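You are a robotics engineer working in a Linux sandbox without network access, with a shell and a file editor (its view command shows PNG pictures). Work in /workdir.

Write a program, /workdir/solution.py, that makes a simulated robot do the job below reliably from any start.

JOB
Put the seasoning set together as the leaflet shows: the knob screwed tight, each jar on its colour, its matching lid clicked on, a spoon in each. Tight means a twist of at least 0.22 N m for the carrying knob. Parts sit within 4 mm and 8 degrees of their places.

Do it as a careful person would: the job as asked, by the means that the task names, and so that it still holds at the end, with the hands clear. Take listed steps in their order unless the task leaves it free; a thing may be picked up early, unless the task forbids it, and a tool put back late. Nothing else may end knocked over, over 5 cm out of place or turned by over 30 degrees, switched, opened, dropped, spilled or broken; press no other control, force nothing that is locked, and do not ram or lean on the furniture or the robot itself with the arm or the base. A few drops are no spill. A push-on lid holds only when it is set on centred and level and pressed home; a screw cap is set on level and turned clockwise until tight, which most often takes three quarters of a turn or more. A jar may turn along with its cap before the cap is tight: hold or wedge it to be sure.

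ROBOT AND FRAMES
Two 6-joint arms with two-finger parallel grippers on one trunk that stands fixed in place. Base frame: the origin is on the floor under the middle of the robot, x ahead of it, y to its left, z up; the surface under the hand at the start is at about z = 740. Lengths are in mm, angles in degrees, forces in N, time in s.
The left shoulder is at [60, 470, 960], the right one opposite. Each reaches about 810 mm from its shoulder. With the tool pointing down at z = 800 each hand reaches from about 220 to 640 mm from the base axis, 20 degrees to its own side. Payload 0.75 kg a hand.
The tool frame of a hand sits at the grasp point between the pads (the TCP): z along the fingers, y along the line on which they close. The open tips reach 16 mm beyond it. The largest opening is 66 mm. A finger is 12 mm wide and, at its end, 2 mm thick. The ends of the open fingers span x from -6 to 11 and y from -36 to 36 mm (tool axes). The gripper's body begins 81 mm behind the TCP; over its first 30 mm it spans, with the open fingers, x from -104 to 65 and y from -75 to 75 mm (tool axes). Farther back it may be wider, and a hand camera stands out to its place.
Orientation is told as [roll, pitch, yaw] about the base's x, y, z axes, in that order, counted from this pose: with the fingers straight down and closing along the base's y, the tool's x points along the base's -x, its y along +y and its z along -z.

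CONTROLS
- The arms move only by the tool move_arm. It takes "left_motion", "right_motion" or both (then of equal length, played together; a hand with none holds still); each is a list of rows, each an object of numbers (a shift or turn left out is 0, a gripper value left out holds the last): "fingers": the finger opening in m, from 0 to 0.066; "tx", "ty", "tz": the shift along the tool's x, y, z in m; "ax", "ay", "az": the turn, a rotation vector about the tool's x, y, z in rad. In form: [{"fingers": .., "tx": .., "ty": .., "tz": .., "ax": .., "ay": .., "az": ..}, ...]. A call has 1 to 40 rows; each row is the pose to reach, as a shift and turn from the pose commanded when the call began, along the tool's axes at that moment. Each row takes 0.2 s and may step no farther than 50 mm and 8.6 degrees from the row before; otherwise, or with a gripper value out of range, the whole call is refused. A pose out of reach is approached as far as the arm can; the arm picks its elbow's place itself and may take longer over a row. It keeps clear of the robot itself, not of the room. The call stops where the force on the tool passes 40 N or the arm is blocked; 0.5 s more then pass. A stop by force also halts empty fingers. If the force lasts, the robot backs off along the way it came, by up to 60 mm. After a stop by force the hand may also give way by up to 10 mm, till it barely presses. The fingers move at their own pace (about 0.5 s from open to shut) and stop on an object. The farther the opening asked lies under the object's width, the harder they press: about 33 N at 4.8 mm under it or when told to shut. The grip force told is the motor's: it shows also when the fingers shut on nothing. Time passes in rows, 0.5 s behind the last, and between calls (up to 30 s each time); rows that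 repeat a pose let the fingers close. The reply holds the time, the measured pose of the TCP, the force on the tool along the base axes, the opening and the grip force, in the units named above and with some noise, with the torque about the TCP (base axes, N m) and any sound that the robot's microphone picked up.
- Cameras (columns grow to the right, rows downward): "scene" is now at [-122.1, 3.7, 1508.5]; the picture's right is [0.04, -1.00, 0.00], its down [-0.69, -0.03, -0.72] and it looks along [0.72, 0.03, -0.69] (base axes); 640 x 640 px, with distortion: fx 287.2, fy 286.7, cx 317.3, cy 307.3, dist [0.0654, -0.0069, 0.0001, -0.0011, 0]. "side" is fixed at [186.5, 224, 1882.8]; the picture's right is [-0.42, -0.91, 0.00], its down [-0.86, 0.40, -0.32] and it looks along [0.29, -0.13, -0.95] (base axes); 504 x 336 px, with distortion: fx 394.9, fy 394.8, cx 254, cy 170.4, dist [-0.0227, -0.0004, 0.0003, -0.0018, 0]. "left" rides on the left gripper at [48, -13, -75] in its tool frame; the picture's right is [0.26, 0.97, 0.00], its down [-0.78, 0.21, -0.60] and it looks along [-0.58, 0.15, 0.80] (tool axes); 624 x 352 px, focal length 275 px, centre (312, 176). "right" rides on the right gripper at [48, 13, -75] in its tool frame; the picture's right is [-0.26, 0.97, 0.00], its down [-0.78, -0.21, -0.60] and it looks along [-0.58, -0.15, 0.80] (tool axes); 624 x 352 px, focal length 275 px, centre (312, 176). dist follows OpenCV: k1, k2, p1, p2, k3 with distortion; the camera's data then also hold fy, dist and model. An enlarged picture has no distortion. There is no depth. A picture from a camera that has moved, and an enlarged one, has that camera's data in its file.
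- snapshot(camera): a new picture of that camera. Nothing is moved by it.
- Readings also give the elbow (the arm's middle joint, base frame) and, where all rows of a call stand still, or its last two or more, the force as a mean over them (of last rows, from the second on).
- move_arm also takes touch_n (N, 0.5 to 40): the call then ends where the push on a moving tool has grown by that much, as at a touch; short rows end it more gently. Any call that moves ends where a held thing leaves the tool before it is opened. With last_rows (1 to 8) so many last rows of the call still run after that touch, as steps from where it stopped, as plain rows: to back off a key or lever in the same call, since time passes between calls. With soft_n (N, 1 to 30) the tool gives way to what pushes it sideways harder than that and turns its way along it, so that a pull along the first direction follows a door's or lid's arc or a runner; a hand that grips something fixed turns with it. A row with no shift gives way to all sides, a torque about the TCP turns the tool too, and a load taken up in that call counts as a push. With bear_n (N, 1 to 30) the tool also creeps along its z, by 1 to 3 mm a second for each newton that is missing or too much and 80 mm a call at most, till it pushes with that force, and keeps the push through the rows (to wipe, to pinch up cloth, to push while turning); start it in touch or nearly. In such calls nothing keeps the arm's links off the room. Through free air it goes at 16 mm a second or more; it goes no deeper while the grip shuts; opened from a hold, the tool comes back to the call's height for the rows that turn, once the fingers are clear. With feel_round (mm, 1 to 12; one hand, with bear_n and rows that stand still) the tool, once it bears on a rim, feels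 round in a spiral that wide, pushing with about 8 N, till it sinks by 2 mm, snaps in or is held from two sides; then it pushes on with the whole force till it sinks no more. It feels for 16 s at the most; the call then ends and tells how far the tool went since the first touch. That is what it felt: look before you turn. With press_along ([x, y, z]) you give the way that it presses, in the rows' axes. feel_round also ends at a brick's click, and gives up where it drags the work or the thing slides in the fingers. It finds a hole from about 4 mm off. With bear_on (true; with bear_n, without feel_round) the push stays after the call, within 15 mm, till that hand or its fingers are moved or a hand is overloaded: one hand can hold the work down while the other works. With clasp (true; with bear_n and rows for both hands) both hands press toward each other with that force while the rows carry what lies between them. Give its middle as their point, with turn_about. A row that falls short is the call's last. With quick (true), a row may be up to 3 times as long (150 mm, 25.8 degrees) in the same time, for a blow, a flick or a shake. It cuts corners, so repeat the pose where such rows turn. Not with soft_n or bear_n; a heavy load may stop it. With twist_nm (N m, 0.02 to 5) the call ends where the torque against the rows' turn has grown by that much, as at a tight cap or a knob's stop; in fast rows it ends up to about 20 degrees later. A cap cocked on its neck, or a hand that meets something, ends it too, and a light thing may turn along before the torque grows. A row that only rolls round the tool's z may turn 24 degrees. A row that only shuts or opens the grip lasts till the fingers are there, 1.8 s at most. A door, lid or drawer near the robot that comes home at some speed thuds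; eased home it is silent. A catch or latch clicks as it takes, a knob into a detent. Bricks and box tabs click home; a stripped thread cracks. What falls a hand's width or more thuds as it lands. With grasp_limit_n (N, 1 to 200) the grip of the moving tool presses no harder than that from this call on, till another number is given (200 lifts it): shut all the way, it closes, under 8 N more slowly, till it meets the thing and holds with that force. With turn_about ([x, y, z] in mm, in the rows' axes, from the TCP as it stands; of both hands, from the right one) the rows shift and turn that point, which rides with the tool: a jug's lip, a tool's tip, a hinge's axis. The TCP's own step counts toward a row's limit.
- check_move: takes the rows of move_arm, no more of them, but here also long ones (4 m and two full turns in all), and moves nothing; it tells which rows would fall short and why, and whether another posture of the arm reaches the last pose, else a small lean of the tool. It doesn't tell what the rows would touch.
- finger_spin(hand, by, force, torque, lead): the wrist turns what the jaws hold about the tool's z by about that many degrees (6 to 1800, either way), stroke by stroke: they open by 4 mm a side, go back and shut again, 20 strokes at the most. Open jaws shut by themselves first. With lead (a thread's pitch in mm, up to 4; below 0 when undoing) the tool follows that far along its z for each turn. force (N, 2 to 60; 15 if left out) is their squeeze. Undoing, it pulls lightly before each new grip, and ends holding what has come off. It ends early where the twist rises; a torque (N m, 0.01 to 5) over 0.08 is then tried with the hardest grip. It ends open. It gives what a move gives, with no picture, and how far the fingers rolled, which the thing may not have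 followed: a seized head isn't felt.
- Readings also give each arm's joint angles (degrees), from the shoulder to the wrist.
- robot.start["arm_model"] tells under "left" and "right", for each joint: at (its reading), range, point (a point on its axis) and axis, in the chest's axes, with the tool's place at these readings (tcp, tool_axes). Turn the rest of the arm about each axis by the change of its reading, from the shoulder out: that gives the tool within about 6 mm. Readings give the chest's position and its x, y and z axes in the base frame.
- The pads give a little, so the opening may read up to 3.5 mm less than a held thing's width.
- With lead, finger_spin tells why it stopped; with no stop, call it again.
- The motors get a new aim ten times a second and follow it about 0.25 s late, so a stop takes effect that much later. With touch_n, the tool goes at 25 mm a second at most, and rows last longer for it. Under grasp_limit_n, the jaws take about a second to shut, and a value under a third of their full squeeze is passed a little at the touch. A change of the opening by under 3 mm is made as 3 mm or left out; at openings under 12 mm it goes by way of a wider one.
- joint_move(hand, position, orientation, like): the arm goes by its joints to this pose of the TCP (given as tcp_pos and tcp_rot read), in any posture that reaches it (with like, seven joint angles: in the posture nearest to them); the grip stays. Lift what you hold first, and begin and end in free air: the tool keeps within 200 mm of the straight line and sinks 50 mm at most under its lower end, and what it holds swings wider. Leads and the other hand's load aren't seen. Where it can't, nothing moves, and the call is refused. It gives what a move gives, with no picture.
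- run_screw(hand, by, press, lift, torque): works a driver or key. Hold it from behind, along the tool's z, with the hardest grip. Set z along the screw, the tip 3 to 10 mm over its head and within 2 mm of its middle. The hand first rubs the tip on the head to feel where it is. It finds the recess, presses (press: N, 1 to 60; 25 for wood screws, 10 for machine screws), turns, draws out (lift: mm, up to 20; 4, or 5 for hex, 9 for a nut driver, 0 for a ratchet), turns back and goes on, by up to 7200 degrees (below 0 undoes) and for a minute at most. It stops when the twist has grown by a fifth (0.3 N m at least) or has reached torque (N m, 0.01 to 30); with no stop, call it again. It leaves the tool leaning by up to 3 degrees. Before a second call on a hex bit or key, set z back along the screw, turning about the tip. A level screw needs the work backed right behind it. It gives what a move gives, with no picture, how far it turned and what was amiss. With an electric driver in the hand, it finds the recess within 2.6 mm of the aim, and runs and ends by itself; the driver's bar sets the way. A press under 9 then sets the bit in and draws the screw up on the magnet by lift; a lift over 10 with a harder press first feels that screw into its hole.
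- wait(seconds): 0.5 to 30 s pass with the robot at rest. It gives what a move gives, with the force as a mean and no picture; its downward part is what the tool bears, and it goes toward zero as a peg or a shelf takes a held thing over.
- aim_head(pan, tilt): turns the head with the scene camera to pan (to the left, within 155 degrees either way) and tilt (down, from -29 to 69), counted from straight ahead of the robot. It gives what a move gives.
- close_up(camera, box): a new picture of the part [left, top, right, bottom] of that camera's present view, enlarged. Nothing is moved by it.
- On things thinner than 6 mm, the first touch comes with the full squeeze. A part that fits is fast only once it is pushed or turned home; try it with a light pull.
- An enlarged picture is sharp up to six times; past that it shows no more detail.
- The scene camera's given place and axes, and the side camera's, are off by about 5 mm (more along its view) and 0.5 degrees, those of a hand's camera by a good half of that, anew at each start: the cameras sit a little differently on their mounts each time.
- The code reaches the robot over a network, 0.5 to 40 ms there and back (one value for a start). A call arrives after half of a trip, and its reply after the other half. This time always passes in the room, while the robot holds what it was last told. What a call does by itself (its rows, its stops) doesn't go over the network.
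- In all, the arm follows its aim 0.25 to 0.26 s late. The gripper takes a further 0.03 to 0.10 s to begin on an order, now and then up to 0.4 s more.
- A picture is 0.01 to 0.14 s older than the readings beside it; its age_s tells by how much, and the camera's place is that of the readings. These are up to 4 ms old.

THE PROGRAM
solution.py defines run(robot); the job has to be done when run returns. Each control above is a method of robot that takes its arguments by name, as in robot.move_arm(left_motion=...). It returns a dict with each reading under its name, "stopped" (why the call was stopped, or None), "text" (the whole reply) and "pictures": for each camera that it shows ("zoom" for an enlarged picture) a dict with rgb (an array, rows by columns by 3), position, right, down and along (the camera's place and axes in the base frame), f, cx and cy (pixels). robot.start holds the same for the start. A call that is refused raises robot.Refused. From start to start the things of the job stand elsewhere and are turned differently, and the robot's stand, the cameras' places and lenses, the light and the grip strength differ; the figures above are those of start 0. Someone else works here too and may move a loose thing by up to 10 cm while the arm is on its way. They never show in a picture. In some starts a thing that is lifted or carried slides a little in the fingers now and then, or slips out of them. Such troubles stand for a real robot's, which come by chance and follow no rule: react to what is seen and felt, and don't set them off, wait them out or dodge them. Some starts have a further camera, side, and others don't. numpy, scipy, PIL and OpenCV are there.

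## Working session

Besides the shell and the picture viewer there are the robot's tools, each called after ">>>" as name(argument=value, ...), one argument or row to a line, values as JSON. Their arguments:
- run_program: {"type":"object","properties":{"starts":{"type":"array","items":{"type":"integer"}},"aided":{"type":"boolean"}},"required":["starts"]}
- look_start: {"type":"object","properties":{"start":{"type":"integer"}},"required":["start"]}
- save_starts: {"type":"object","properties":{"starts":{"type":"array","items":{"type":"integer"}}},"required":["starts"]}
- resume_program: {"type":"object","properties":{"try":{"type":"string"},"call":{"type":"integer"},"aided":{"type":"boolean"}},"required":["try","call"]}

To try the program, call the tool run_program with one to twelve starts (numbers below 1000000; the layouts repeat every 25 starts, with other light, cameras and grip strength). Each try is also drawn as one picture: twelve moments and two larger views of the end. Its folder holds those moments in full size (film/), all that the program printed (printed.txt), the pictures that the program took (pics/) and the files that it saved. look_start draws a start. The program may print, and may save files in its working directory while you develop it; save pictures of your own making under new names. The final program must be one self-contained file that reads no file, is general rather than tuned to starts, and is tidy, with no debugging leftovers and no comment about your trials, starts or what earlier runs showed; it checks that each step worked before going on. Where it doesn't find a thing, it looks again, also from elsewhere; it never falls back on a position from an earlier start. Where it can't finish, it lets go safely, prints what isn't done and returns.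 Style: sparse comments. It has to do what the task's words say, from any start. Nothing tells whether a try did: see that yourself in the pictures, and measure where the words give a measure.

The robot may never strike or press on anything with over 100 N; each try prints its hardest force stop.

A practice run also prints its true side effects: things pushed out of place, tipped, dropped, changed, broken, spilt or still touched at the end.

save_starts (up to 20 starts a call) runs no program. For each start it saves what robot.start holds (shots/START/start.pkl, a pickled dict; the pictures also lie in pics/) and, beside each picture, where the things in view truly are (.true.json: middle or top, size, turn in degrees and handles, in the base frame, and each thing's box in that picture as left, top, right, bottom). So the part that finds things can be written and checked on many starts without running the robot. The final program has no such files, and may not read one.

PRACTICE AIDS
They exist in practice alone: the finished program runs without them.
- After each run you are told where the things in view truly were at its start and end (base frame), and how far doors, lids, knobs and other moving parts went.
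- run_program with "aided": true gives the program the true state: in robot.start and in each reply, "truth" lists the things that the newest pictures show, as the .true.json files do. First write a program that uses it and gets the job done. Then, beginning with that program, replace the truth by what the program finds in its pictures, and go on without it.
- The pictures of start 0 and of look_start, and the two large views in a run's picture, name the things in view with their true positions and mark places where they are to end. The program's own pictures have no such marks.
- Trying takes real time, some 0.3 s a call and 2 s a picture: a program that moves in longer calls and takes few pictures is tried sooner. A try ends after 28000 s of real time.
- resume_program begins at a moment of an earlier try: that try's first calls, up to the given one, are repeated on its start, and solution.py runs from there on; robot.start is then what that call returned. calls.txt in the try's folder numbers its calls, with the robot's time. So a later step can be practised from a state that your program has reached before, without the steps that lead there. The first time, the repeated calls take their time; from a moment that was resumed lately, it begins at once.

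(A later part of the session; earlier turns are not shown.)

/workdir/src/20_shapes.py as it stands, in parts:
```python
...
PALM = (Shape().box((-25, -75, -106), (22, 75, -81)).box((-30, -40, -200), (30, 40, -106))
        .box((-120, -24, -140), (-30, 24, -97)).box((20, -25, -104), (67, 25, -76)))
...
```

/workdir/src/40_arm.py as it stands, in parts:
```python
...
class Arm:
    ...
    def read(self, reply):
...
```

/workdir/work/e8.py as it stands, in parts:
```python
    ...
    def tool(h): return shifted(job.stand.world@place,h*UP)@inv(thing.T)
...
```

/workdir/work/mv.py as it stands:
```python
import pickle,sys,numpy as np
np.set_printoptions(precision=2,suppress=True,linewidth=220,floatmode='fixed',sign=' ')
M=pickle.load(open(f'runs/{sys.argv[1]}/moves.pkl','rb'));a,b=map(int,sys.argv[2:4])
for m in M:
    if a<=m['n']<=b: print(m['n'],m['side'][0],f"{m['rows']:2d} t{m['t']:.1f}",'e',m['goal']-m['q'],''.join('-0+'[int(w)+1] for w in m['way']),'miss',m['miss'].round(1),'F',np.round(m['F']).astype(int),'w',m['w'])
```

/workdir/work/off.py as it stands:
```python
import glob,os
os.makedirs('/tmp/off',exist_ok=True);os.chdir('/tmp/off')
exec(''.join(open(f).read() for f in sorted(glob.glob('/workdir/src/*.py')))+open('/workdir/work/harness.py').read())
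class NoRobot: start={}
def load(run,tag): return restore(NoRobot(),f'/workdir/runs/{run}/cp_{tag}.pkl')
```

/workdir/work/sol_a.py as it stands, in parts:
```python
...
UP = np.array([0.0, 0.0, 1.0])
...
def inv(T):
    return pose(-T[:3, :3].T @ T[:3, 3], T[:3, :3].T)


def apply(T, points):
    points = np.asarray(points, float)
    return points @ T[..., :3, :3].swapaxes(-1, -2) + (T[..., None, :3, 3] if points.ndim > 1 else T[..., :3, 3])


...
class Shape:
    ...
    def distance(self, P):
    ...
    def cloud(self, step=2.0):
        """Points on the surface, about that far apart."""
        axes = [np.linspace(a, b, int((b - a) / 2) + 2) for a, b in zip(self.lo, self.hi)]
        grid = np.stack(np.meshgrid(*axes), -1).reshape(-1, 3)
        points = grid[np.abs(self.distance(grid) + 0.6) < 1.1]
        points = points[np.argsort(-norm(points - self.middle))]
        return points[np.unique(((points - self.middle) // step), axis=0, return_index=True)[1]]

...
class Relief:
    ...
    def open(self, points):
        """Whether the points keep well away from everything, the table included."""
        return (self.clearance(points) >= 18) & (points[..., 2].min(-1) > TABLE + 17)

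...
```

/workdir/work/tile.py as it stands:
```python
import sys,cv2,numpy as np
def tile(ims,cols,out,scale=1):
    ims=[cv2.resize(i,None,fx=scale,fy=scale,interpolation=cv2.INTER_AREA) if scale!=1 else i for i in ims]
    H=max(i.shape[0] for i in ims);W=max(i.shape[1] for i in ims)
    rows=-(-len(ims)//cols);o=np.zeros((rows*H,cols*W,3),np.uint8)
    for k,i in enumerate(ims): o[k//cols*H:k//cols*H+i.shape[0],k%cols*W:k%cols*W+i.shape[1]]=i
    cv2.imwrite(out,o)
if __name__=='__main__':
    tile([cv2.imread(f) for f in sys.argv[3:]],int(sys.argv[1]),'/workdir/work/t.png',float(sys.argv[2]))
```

```bash
cd /workdir; nproc; free -g | head -2; cat runs/029_start4/printed.txt | cut -c1-260 | head -30; python3 work/mv.py 029_start4 236 243; python3 work/mv.py 029_start4 268 272; python3 work/tile.py 2 1 runs/029_start4/n0240*.jpg runs/029_start4/n0270*.jpg; ls runs/029_start4/film
```

```text
2
               total        used        free      shared  buff/cache   available
Mem:               3           0           3           0           0           3
Trouble with guard: the guard or the stand does not look as it should.
  [165] FAR 241 right [ 2.  6. 25.] [ 54.  53.  55. -22.  70. -89.] 
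Trouble with knob: the right arm did not get through: it fell short.
  [241] FAR 242 right [ -2.  -4. -27.] [ 54.  52.  53. -21.  75. -89.] 
Trouble with knob: the right arm did not get through: it fell short.
  [242] FAR 256 right [ 2.  7. 25.] [ 54.  52.  55. -22.  70. -89.] 
Trouble with knob: the right arm did not get through: it fell short.
  [256] FAR 257 right [ -3.  -4. -30.] [ 54.  52.  53. -21.  75. -89.] 
Trouble with knob: the right arm did not get through: it fell short.
  [257] [271] STOP stopped in row 4 (right hand): the force on the tool passed its limit at 40 N (the reading
Trouble with knob: the right arm did not get through: stopped in row 4 (right hand): the force on the tool passed its limit at 40 N (the readings are from after the stop); the commanded pose is now the measured one.
  [271] FAR 285 right [ 1.  9. 25.] [ 54.  52.  56. -22.  69. -89.] 
Trouble with knob: the right arm did not get through: it fell short.
  [285] FAR 286 right [ -0.  -8. -28.] [ 54.  51.  55. -21.  74. -89.] 
Trouble with knob: the right arm did not get through: it fell short.
left to do: ['knob', 'red jar', 'yellow jar', 'green jar', 'blue jar', 'red lid', 'yellow lid', 'green lid', 'blue lid', 'spoon in the red jar', 'spoon in the yellow jar', 'spoon in the green jar', 'spoon in the blue jar'] real 451
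237 l  3 t355.3 e [-0.05 -0.06 -0.06  0.08 -0.26 -0.16] ----++ miss [-0.00  0.90 -1.60] F [ 0 -1 -6] w 65.8
238 l 19 t359.6 e [ 0.10  0.34  0.27  0.06 -0.18 -0.13] +-+-++ miss [ 0.20 -0.60  3.00] F [ 8  4  2] w 65.8
239 r 20 t364.2 e [-0.02 -0.11  0.75 -0.04 -0.38  0.23] +++--+ miss [ 1.00  1.70  2.70] F [ 1  1  2] w 37.0
241 r  4 t365.8 e [-0.33  2.27  0.45  0.27 -0.80  2.32] +++--+ miss [  1.90   6.20  25.10] F [  1   5  28] w 37.0
242 r  3 t366.9 e [ 0.21 -2.27 -0.84 -0.31  0.90 -2.17] +--++- miss [ -2.50  -4.90 -27.40] F [ 1  2 -5] w 37.0
243 r  3 t368.1 e [ 0.02 -0.04 -0.16  0.09  0.13 -0.25] +--++- miss [ 0.20 -0.50 -1.20] F [ 3  3 -6] w 37.0
269 r 24 t396.1 e [-0.16  0.70 -0.52  0.11  0.27 -0.28] +++--+ miss [-0.90  1.10  4.40] F [ 1  1  3] w 37.0
271 r  4 t397.8 e [ 0.00  0.00  0.00  0.00  0.00  0.00] -++--+ miss [ 0.00  0.00  0.00] F [-1  2 12] w 37.0
272 r  3 t398.9 e [-0.01  0.97  0.98 -0.24 -2.60  0.79] +--++- miss [-2.00 -2.60 14.30] F [ 1  2 -7] w 37.0
00_0s.png
01_34s.png
02_60s.png
03_83s.png
04_101s.png
05_138s.png
06_172s.png
07_208s.png
08_246s.png
09_290s.png
10_364s.png
11_414s.png
```

View /workdir/work/t.png

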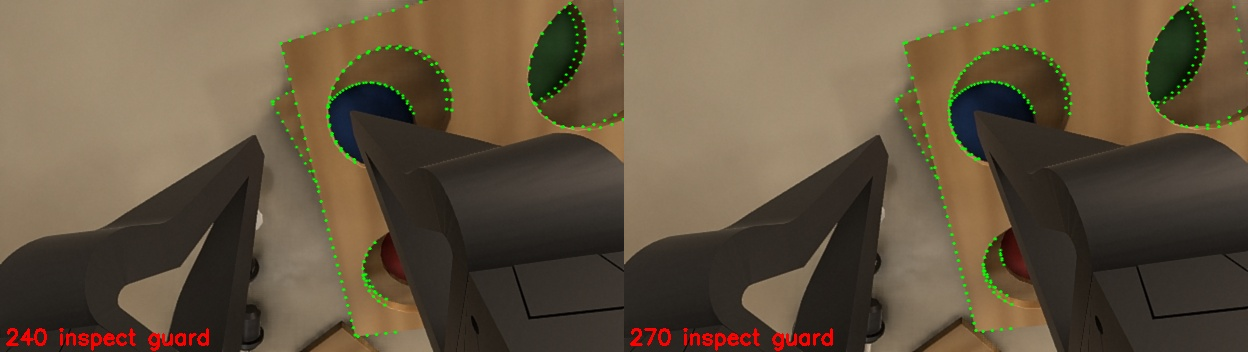

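```bash
cd /workdir; cat > /tmp/a.py <<'E'
exec(open('/workdir/work/off.py').read())
job=load('029_start4','rec2')
a=job.right
print(a.tool.T.round(2))
top=apply(job.stand.world,(0,0,150))
print('post top in tool',apply(inv(a.tool.T),top), 'axis',inv(a.tool.T)[:3,:3]@UP)
for t in job.things:
    P=apply(inv(a.tool.T)@t.world,t.shape.cloud(3.))
    d=PALM.distance(P)
    if d.min()<60: print(t.name,d.min().round(1),P[d.argmin()])
print(job.robot.__dict__.keys())
E
python3 /tmp/a.py; python3 work/tile.py 2 1 runs/029_start4/film/10_364s.png runs/029_start4/film/11_414s.png
```

```text
[[  0.81  -0.5    0.31 453.71]
 [ -0.47  -0.87  -0.16 -49.4 ]
 [  0.35  -0.02  -0.94 816.55]
 [  0.     0.     0.     1.  ]]
post top in tool [ -9.32  80.31 -84.22] axis [ 0.35 -0.02 -0.94]
stand 1.1 [ -8.98  76.07 -81.88]
long spacer 7.6 [-21.64  75.31 -73.39]
dict_keys(['_r', 'n', 'last', 'truth', 'secs'])
```

View /workdir/work/t.png

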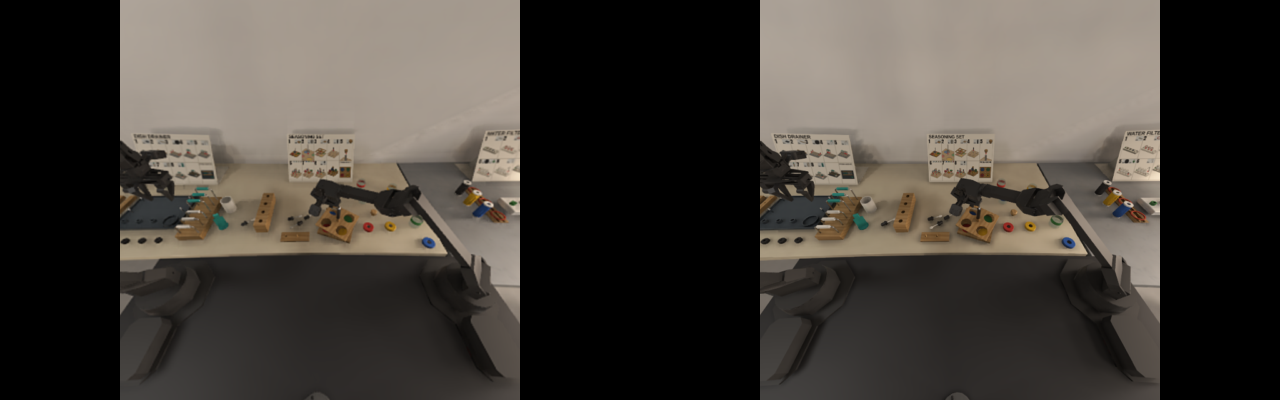

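```bash
cd /workdir; sed -n '/fetch long spacer/,$p' runs/029_start7/log.txt | grep -v stage | cut -c1-130 | head -60; grep -E "^\[8[67][0-9]\]" runs/029_start1/log.txt | cut -c1-170;  grep -E " knob | stroke" runs/029_start0/log.txt | cut -c1-120 | tail -18
```

```text
[166] fetch long spacer ('right', 8.0, array([ 0.2 ,  0.76, -0.62]))
[170] sight long spacer 0.52 [ 3.7 -5.7 -1.9]
[172] sight long spacer 0.81 [ 1.5  4.1 -1.8]
[175] gripped long spacer 15.6 [1.  1.1 0.4]
[177] hold long spacer 1.0 [-0.4 -0.9 -0.  -1.6  0.9 -0. ]
[179] hold long spacer 0.98 [ 0.3  0.8 -0.2 -1.2  0.5  0. ]
[182] measure long spacer 0.98 [ 2.3 -3.2  1.7  0.3 -0.1  0.1]
[182] measure long spacer 0.87 0.73 0.88 [ 2.3 -3.2  1.7  0.3 -0.1  0.1]
[186] measure long spacer 0.0 0.99 [ 1.2 -0.   1.6  0.2  0.1 -0.1]
[186] measure long spacer 0.9 0.65 0.92 [ 1.2 -0.   1.6  0.2  0.1 -0.1]
[188] in [0.9 0.2 8.5]
[191] measure long spacer 0.99 [ 1.  -1.1  2.2 -0.3 -0.7 -0. ]
[191] measure long spacer 0.9 0.74 0.88 [ 1.  -1.1  2.2 -0.3 -0.7 -0. ]
[195] measure long spacer 0.0 0.99 [ 0.3 -0.4  1.6  0.2 -0.2 -0. ]
[195] measure long spacer 0.9 0.67 0.89 [ 0.3 -0.4  1.6  0.2 -0.2 -0. ]
[197] in [ 1.6 -0.1  8.5]
[200] measure long spacer 0.98 [ 0.4 -0.9  2.  -0.2 -0.5 -0. ]
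[200] measure long spacer 0.89 0.61 0.88 [ 0.4 -0.9  2.  -0.2 -0.5 -0. ]
[204] measure long spacer 0.0 0.99 [ 0.4 -0.5  1.4  0.  -0.  -0. ]
[204] measure long spacer 0.89 0.65 0.93 [ 0.4 -0.5  1.4  0.  -0.  -0. ]
[206] in [1.2 1.3 8.5]
[209] measure long spacer 0.99 [ 0.1 -0.5  2.  -0.  -0.6  0. ]
[209] measure long spacer 0.89 0.67 0.88 [ 0.1 -0.5  2.  -0.  -0.6  0. ]
[213] measure long spacer 0.0 0.99 [ 0.1 -0.4  1.7  0.2 -0.1 -0. ]
[213] measure long spacer 0.89 0.7 0.9 [ 0.1 -0.4  1.7  0.2 -0.1 -0. ]
[215] in [0.4 0.5 9. ]
[218] measure long spacer 0.99 [ 0.  -0.5  1.9  0.  -0.2  0. ]
[218] measure long spacer 0.89 0.7 0.88 [ 0.  -0.5  1.9  0.  -0.2  0. ]
[222] measure long spacer 0.0 1.0 [ 0.  -0.2  1.4  0.2  0.1  0. ]
[222] measure long spacer 0.88 0.71 0.92 [ 0.  -0.2  1.4  0.2  0.1  0. ]
[224] in [0.8 1.  8.5]
[227] measure long spacer 1.0 [-0.1 -0.3  1.9  0.  -0.2 -0. ]
[227] measure long spacer 0.89 0.64 0.91 [-0.1 -0.3  1.9  0.  -0.2 -0. ]
[231] measure long spacer 0.0 0.97 [-0.  -0.3  1.5  0.1  0.1  0. ]
[231] measure long spacer 0.9 0.74 0.93 [-0.  -0.3  1.5  0.1  0.1  0. ]
[233] in [-0.1  0.8  8.7]
** recover
== rec2 call 234 t=344.9 real=377 incalls=318
[239] hold long spacer 0.99 [ 0.1  0.6  1.6 -0.   0.   0. ]
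[254] fetch long spacer ('right', 2.0, array([ 0., -0., -1.]))
[256] sight long spacer 0.63 [ 3.3  0.8 -0.7]
[258] sight long spacer 0.67 [ 0.3 -0.  -1.2]
[261] gripped long spacer 15.8 [-0.4  0.1  0.5]
[263] hold long spacer 0.87 [-0.  -0.9 -2.   0.7  0.6  0. ]
[265] hold long spacer 0.76 [ 0.1  0.3 -1.   0.7  0.1  0. ]
[268] measure long spacer 0.83 0.69 0.7 [ 1.3  4.5  3.9 -0.4 -0.8  1.6]
[268] measure long spacer 0.89 0.81 0.88 [ 1.3  4.5  3.9 -0.4 -0.8  1.6]
[272] measure long spacer 0.84 0.68 0.76 [-1.3 -0.4  2.6 -0.2 -0.6 -0. ]
[272] measure long spacer 0.89 0.82 0.78 [-1.3 -0.4  2.6 -0.2 -0.6 -0. ]
[274] in [-0.7  0.9  0.7]
[276] down 0.0 [-0.3  0.1  1.5]
[280] inspect long spacer 0.85 0.82 0.7 0.82 [ 0.8 -1.  -4.1  0.5  0.   0. ]
[282] inspect long spacer 0.81 0.79 0.73 0.79 [ 0.9 -2.7 -3.9 -0.8  0.1  0. ]
** recover
== rec3 call 282 t=406.8 real=441 incalls=378
[293] fetch long spacer ('right', 2.9, array([-0., -0., -1.]))
[295] sight long spacer 0.73 [-1.3  0.1 -0.3]
[297] sight long spacer 0.8 [ 0.5 -0.1  0. ]
[300] gripped long spacer 16.1 [-0.1  0.2  0.3]
[302] hold long spacer 0.71 [ 0.   0.7  1.8  0.6 -0.1 -0. ]
[860] down [0.2 0.4 1.1]
[864] inspect spoon 0.51 0.88 0.94 0.8 0.85 0.87 0.76 0.32 0.96 0.7 0.32 0.0 0.6 0.93 0.0 0.27 0.93 [-0.4 -0.5  0.  -0.3  0.2 -0. ]
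[869] inspect red lid 0.7 0.83 0.84 0.76 0.67 0.85 0.88 0.4 0.65 0.84 0.53 0.75 0.68 0.75 0.0 0.85 0.84 [-1.9  0.2  2.7 -0.1  1.8  0. ]
[871] inspect yellow lid 0.8 0.8 0.53 0.72 0.81 0.78 1.0 0.27 0.33 0.75 0.44 0.0 0.78 0.68 0.72 0.7 0.72 [-0.6 -0.2  1.5 -0.6 -0.4 -0. ]
[873] inspect green lid 0.45 0.86 0.74 0.88 0.67 0.84 1.0 0.92 0.78 0.0 0.85 0.57 0.88 [-0.7 -0.8  2.6 -0.7  0.7  0. ]
[875] inspect blue lid 0.69 0.83 0.72 0.75 0.72 0.83 0.84 0.57 0.83 0.79 0.54 0.89 0.68 0.81 0.65 0.35 0.83 [ 1.2 -1.6  3.5 -0.8 -1.1  0. ]
[877] inspect blue lid 0.64 0.8 0.64 0.8 0.77 0.85 0.9 0.49 0.91 0.82 0.58 0.89 0.64 0.77 0.64 0.31 0.85 [ 1.3 -1.8  3.7 -0.8 -1.5 -0. ]
[254] knob 0.73 0.84 0.77 0.37 [  0.    0.2 145. ] 0.7
[260] stroke 7.5 0.05 160 -1.5
[264] knob 0.73 0.85 0.8 0.56 [  0.    0.2 143.9] 0.7
[270] stroke 6.4 0.04 160 -2.7
[274] knob 0.74 0.84 0.82 0.64 [  0.1   0.3 142.8] 0.5
[280] stroke 5.3 0.08 160 -2.2
[284] knob 0.73 0.83 0.77 0.55 [  0.1   0.2 141.8] 0.5
[290] stroke 4.3 0.05 159 -2.2
[294] knob 0.73 0.83 0.84 0.66 [  0.2   0.2 140.4] 0.4
[300] stroke 2.9 0.08 159 -2.1
[304] knob 0.76 0.84 0.8 0.6 [  0.3   0.2 139.5] 0.4
[310] stroke 2.0 0.07 159 -2.7
[314] knob 0.75 0.84 0.79 0.74 [  0.4   0.2 138.2] 0.6
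[320] stroke 0.7 -0.22 112 -3.0
[329] knob 0.74 0.85 0.83 0.64 [  0.5   0.2 137.4] 0.2
[339] stroke -0.1 0.5 -143 -2.4
[343] inspect knob 0.78 0.83 0.76 0.56 0.76 [ 0.8  0.2  0.8 -0.5 -0.6  0. ]
== knob call 343 t=510.6 real=544 incalls=473
```

```bash
cd /workdir; cat work/sub.py work/det.py work/sv.py work/build.py; sed -n '/fetch knob/,/== knob/p' runs/029_start1/log.txt | cut -c1-130 | head -48
```

```text
def sub(path,old,new,count=1):
    p='/workdir/'+path;s=open(p).read()
    assert s.count(old)>=1,('NOT FOUND',path,old[:70])
    assert count!=1 or s.count(old)==1,('MANY',path,old[:70])
    open(p,'w').write(s.replace(old,new))
def between(path,a,b,new):
    p='/workdir/'+path;s=open(p).read();i=s.index(a);j=s.index(b,i) if b else len(s)
    open(p,'w').write(s[:i]+new+s[j:])
exec(open('/workdir/work/sv.py').read())
def wanted(): return [Thing(k) for k in('stand','rack','guard','peg board')]+[Thing(k,None,c) for k in('lid','jar') for c in COLOURS]+[Thing(k) for k in('knob','long spacer')+('spoon',)*4+('short spacer',)]
for s in map(int,sys.argv[1:]):
    D=survey(s);v=scene(D);T=true_things(D);F=[];t0=time.time();line=[]
    for t in wanted():
        sc=search([v],t,F)
        c=[o for o in T if o.name==t.name];e=''
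        if c:
            o=min(c,key=lambda o:norm(o.middle-t.middle));d=norm(o.middle-t.middle);a=angle_between(o.axis,t.axis)
            if t.kind.endswith('spacer'): a=min(a,180-a)
            if d>4 or a>6: e=f'!{d:.0f}/{a:.0f}'
        line.append(f'{sc*100:.0f}{e}')
        if sc>.3: F.append(t)
    print(s,' '.join(line),f'{time.time()-t0:.0f}s',flush=True)
    save(f'/tmp/det{s}.png',overlay(v,F)[:,250:-250])
import glob,pickle,sys,time
exec(''.join(open(f).read() for f in sorted(glob.glob('/workdir/src/*.py'))))
np.set_printoptions(precision=2, suppress=True, linewidth=200)
def survey(s): return pickle.load(open(sorted(glob.glob(f'/workdir/runs/*_start{s}/survey.pkl'))[-1],'rb'))
def hand_view(h):
    tool=Frame(h['tool']);cam=Frame(h['mount'],tool)
    fingers=[Frame(pose((0,s*h['w']/2,0)),tool,FINGERS[s]) for s in FINGERS]
    return View(dict(rgb=h['rgb'],f=h['f'],cx=h['centre'][0]+.5,cy=h['centre'][1]+.5),cam,fingers)
def save(name,rgb): cv2.imwrite(name,np.ascontiguousarray(rgb[...,::-1]))
def raw_scene(D): return View(mosaic(D['tiles']),Frame(camera_pose(D['tiles'][0])))
NAMES={'seasoning stand base':'stand','short spacer':'short spacer','jar guard':'guard','long spacer':'long spacer','carrying knob':'knob'}
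def true_things(D):
    out=[];seen=set()
    for t in D['truth']+D['truth2']:
        n=t['name'];c=np.array(t['centre']);key=(n,tuple(c))
        if key in seen: continue
        seen.add(key)
        kind=NAMES.get(n) or ('spoon' if n=='stopper spoon' else n.split()[-1]);col=n.split()[0] if kind in('jar','lid') else None
        R=rot(2,t['yaw'])@rot(0,t.get('tilt',0))
        h={'stand':150,'guard':28}.get(kind,t['size'][2])
        out.append(Thing(kind,pose(c-R[:,2]*h/2,R),col))
    return out
def scene(D):
    v=raw_scene(D);big=[t for t in true_things(D) if t.kind in('stand','guard','lid')]
    for r in(15,0): fit([(v,big,r)],{v.camera:freedom(5,.5)})
    return v
def overlay(v,things,im=None,col=(0,255,0)):
    im=np.ascontiguousarray(v.rgb.copy()) if im is None else im
    for t in things:
        for p in Outline(v,t,things,3).uv:
            if np.abs(p).max()<1e4: cv2.circle(im,(int(p[0]*16),int(p[1]*16)),10,col,-1,cv2.LINE_AA,4)
    return im
import sys,glob
s=''.join(open(f).read() for f in sorted(glob.glob('/workdir/src/*.py')))
if len(sys.argv)>1: s+='\n'+open('/workdir/work/harness.py').read()+'\n'+open(sys.argv[1]).read()
open('/workdir/solution.py','w').write(s.rstrip()+'\n');compile(s,'solution.py','exec')
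[232] fetch knob ('right', 1.1, array([ 0.,  0., -1.]))
[236] sight knob 0.85 [-0.4 -0.9 -0.3]
[238] sight knob 0.84 [ 0.3  0.5 -0. ]
[241] gripped knob 32.2 [-0.7 -0.6  0.5]
[243] hold knob 0.82 [-0.1 -0.6  1.1 -1.1  0.2  0. ]
[245] hold knob 0.85 [-0.2 -0.5  0.3 -0.7  0.1  0. ]
[248] measure knob 0.66 0.86 0.64 0.83 [ 1.  -1.8 -0.8  0.8  0.3  0.1]
[248] measure knob 0.79 0.87 0.59 0.55 [ 1.  -1.8 -0.8  0.8  0.3  0.1]
[249] stage 15 [-1.  -0.8  0.9]
[250] stage 9 [1.4 0.1 0.1]
[252] measure knob 0.65 0.88 0.62 0.83 [ 1.  -1.1 -0.8  0.9  0.1 -0.1]
[252] measure knob 0.8 0.88 0.59 0.6 [ 1.  -1.1 -0.8  0.9  0.1 -0.1]
[253] stage 4 [0.2 0.6 0.2]
[254] in [1.  0.8 7. ]
[257] measure knob 0.7 0.89 0.7 0.82 [ 0.8 -2.2 -0.5 -4.3  0.8  0.2]
[257] measure knob 0.8 0.87 0.55 0.52 [ 0.8 -2.2 -0.5 -4.3  0.8  0.2]
[258] stage 15 [-0.3 -0.7 -1.7]
[259] stage 9 [-0.5  0.1 -0.1]
[261] measure knob 0.69 0.88 0.66 0.77 [ 0.9 -1.2 -0.5  0.2  0.3  0.1]
[261] measure knob 0.74 0.88 0.56 0.58 [ 0.9 -1.2 -0.5  0.2  0.3  0.1]
[262] stage 4 [-0.2  1.   1.1]
[263] in [1.3 1.3 7.4]
[266] measure knob 0.64 0.85 0.63 0.82 [ 0.9 -2.9 -0.3 -3.5  0.6 -0. ]
[266] measure knob 0.77 0.87 0.61 0.59 [ 0.9 -2.9 -0.3 -3.5  0.6 -0. ]
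[267] stage 15 [-0.3 -0.  -1.6]
[268] stage 9 [0.9 0.7 2.2]
[270] measure knob 0.66 0.85 0.64 0.78 [ 1.  -1.1 -0.6  0.2  0.2 -0. ]
[270] measure knob 0.77 0.89 0.55 0.54 [ 1.  -1.1 -0.6  0.2  0.2 -0. ]
[271] stage 4 [ 0.3 -0.4  1.1]
[272] in [1.8 1.1 7.2]
[275] measure knob 0.58 0.85 0.63 0.81 [ 0.4 -3.6 -0.3 -6.3  0.8 -0.1]
[275] measure knob 0.79 0.86 0.54 0.68 [ 0.4 -3.6 -0.3 -6.3  0.8 -0.1]
[276] stage 15 [ 0.5  0.3 -0.9]
[277] stage 9 [-0.5 -0.7  1.7]
[279] measure knob 0.62 0.87 0.69 0.76 [ 1.1 -1.4 -0.9 -0.1  0.2  0.3]
[279] measure knob 0.75 0.87 0.56 0.65 [ 1.1 -1.4 -0.9 -0.1  0.2  0.3]
[280] stage 4 [ 0.4 -0.2  0.6]
[281] in [2.5 1.9 6.2]
[284] measure knob 0.61 0.87 0.76 0.8 [ 0.8 -4.  -0.4 -5.5  0.8  0.2]
[284] measure knob 0.72 0.88 0.54 0.69 [ 0.8 -4.  -0.4 -5.5  0.8  0.2]
[285] stage 15 [ 0.2  0.5 -2. ]
[286] stage 9 [0.1 0.3 0.7]
[288] measure knob 0.58 0.9 0.72 0.75 [ 1.  -1.4 -1.1  0.1  0.2  0.2]
[288] measure knob 0.75 0.88 0.57 0.58 [ 1.  -1.4 -1.1  0.1  0.2  0.2]
[289] stage 4 [-0.2 -0.1  0.2]
[290] in [2.4 2.2 8.2]
[293] measure knob 0.58 0.88 0.79 0.79 [ 0.6 -2.7 -1.3 -3.   0.6 -0.1]
[293] measure knob 0.71 0.86 0.58 0.6 [ 0.6 -2.7 -1.3 -3.   0.6 -0.1]
```

```bash
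cd /workdir; sed -n '/== rec3/,/== knob/p' runs/029_start1/log.txt | cut -c1-130 | head -24; sed -n '/fetch knob/,/== knob/p' runs/029_start0/log.txt | cut -c1-130 | head -16; python3 work/tile.py 2 1 runs/029_start1/n0252*.jpg runs/029_start1/n0257*.jpg; python3 work/mv.py 029_start1 249 259
```

```text
== rec3 call 300 t=430.0 real=466 incalls=393
[303] hold knob 0.84 [-0.4 -2.9  0.7 -7.1  0.8  0. ]
[317] fetch knob ('right', 1.1, array([ 0., -0., -1.]))
[319] sight knob 0.95 [-1.   0.1 -0. ]
[321] sight knob 0.92 [-0.4 -0.2 -0.3]
[324] gripped knob 32.3 [-0.  -0.1  1.1]
[326] hold knob 0.83 [-1.7  0.5  0.9  0.5  1.8  0. ]
[328] hold knob 0.85 [-0.7  0.3  0.5  0.3  1.  -0. ]
[331] measure knob 0.63 0.87 0.69 0.86 [-2.9  0.3 -1.4  0.1 -1.  -0.1]
[331] measure knob 0.77 0.89 0.54 0.67 [-2.9  0.3 -1.4  0.1 -1.  -0.1]
[332] stage 15 [-1.4  0.2  1.4]
[333] stage 9 [0.5 0.4 0.5]
[335] measure knob 0.59 0.88 0.76 0.86 [-1.7 -0.7 -1.4  0.  -1.   0. ]
[335] measure knob 0.79 0.89 0.52 0.53 [-1.7 -0.7 -1.4  0.  -1.   0. ]
[336] stage 4 [-0.4 -0.5 -1.4]
[337] in [2.3 0.9 6.5]
[340] measure knob 0.72 0.89 0.78 0.84 [-4.3 -0.  -0.8  1.8  5.1  0.1]
[340] measure knob 0.79 0.86 0.5 0.55 [-4.3 -0.  -0.8  1.8  5.1  0.1]
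[341] stage 15 [ 2.2 -1.6 -1.8]
[342] stage 9 [-0.4  1.2  1.6]
[344] measure knob 0.68 0.87 0.7 0.83 [-2.1 -0.3 -1.2  0.4 -0.3  0. ]
[344] measure knob 0.77 0.89 0.5 0.56 [-2.1 -0.3 -1.2  0.4 -0.3  0. ]
[345] stage 4 [-0.9  0.7  0.5]
[346] in [1.8 2.7 7.3]
[213] fetch knob None
[213] relocate knob right knob 3.8
[216] sight knob 0.88 [-0.2  0.5 -0. ]
[218] sight knob 0.89 [-0.1 -0.1  0. ]
[221] gripped knob 32.2 [ 1.3 -1.2  1.2]
[223] hold knob 0.73 [-0.5 -1.6 -0.1 -1.   0.7 -0. ]
[225] hold knob 0.77 [-0.1 -0.2  0.1 -0.1  0.1 -0. ]
[229] fetch knob ('right', 1.1, array([ 0., -0., -1.]))
[232] sight knob 0.89 [-0.1 -0.3 -0.5]
[234] sight knob 0.91 [ 0.3 -0.  -0.7]
[237] gripped knob 32.2 [-2.6 -0.9 -1.8]
[239] hold knob 0.86 [ 0.1 -0.2  0.7  0.5  0.8  0. ]
[241] hold knob 0.79 [-0.6  0.3  0.4  0.4  0.8  0. ]
[244] measure knob 0.69 0.8 0.8 0.79 [ 0.8 -0.5 -0.7 -0.2 -0.5  0.2]
[244] measure knob 0.7 0.88 0.38 0.71 [ 0.8 -0.5 -0.7 -0.2 -0.5  0.2]
[245] stage 15 [-2.1  1.3  1.6]
249 r  4 t373.6 e [ 0.06  0.14 -0.04 -0.19 -0.31  0.12] +++--+ miss [-0.90 -0.80  0.90] F [-1 -2  3] w 32.2
250 r  4 t375.0 e [ 0.04 -0.05  0.10  0.15  0.13  0.04] -++--+ miss [ 1.30  0.10  0.10] F [ 1  1  3] w 32.2
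253 r  3 t376.4 e [-0.02  0.15 -0.20 -0.01  0.39  0.02] -+++-- miss [ 0.10  0.50  0.20] F [-2 -1  1] w 32.2
254 r 12 t379.4 e [ 0.02  0.67  0.30  0.01 -0.32 -0.01] -+++-- miss [ 0.80  0.60  7.00] F [-3 -2 12] w 32.2
255 r  4 t380.7 e [ 0.06 -0.36 -0.01  0.02 -0.18  0.18] ---++- miss [-0.10 -1.00 -3.00] F [ 2  2 -5] w 32.2
258 r  9 t383.4 e [ 0.03 -0.16 -0.07  0.01 -0.05  0.27] --++-- miss [-0.20 -0.60 -1.70] F [  8  10   0] w 32.2
259 r  3 t384.5 e [-0.08  0.32 -0.55  0.07  0.64  0.05] ++++-- miss [-0.60  0.00 -0.10] F [ 1  2  2] w 32.2
```

View /workdir/work/t.png

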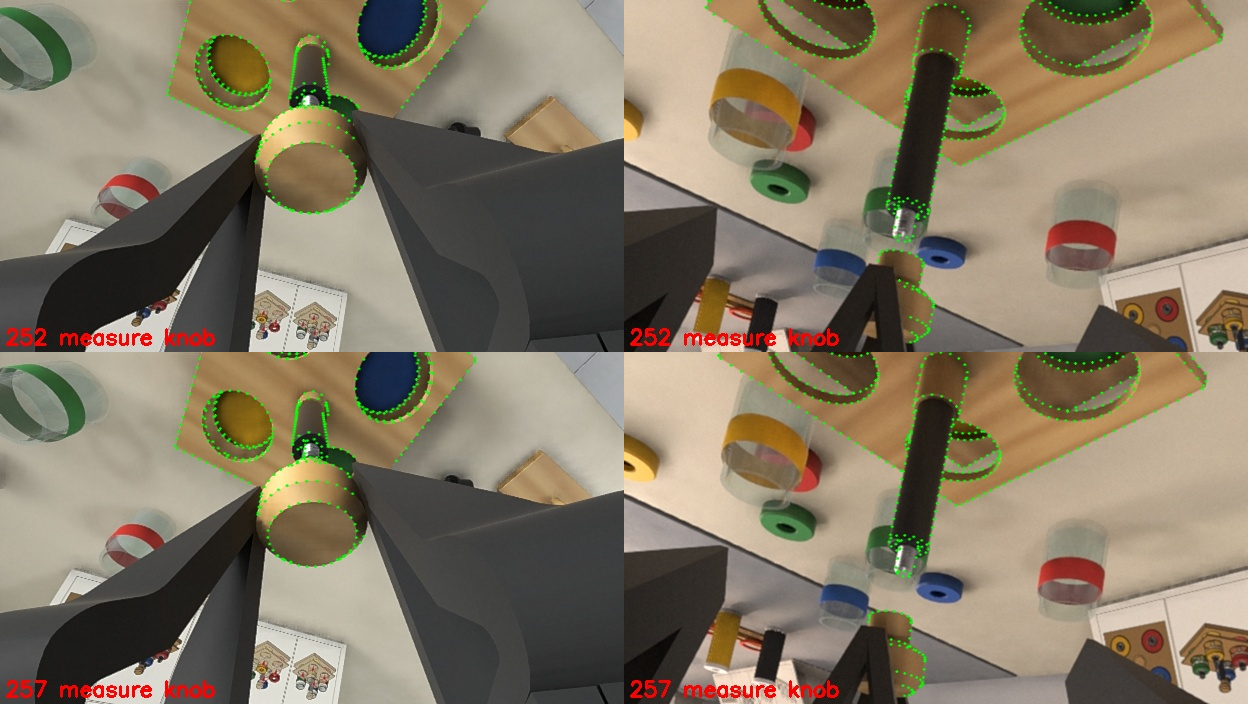

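```bash
cd /workdir; for r in runs/02[4-9]_start*; do echo $r; sed -n '/fetch knob (/,/stroke/p' $r/log.txt 2>/dev/null| grep -E "\] in |\] knob|stroke|true" | cut -c1-110; done; python3 work/tile.py 2 1 runs/029_start1/n0288*.jpg
```

```text
runs/024_start0
runs/025_start0
runs/026_start0
[243] in [0.2 0.5 3.4]
[247] knob 0.75 0.86 0.78 0.68 [ -0.    0.  144.8] 2.0
[253] stroke 7.3 0.02 160 1.9
runs/027_start0
[243] in [0.6 0.3 3.6]
[247] knob 0.75 0.85 0.76 0.62 [ -0.  -0. 145.] 1.8
[253] stroke 7.5 0.06 160 1.9
runs/028_start0
runs/029_start0
[250] in [1.8 0.8 3.7]
[254] knob 0.73 0.84 0.77 0.37 [  0.    0.2 145. ] 0.7
   true stand [ 400. -100.  -93.] est [398.7 -97.3]
[260] stroke 7.5 0.05 160 -1.5
runs/029_start1
[254] in [1.  0.8 7. ]
[263] in [1.3 1.3 7.4]
[272] in [1.8 1.1 7.2]
[281] in [2.5 1.9 6.2]
[290] in [2.4 2.2 8.2]
[299] in [1.6 2.5 6.2]
[337] in [2.3 0.9 6.5]
[346] in [1.8 2.7 7.3]
[355] in [1.1 2.9 7.5]
[364] in [2.3 1.  6.2]
[373] in [2.5 1.6 7.7]
[382] in [2.2 2.4 5.8]
[386] knob 0.7 0.86 0.82 [ -0.1  -0.1 144.6] 1.0
[392] stroke 7.1 0.02 160 2.8
runs/029_start4
runs/029_start7
```

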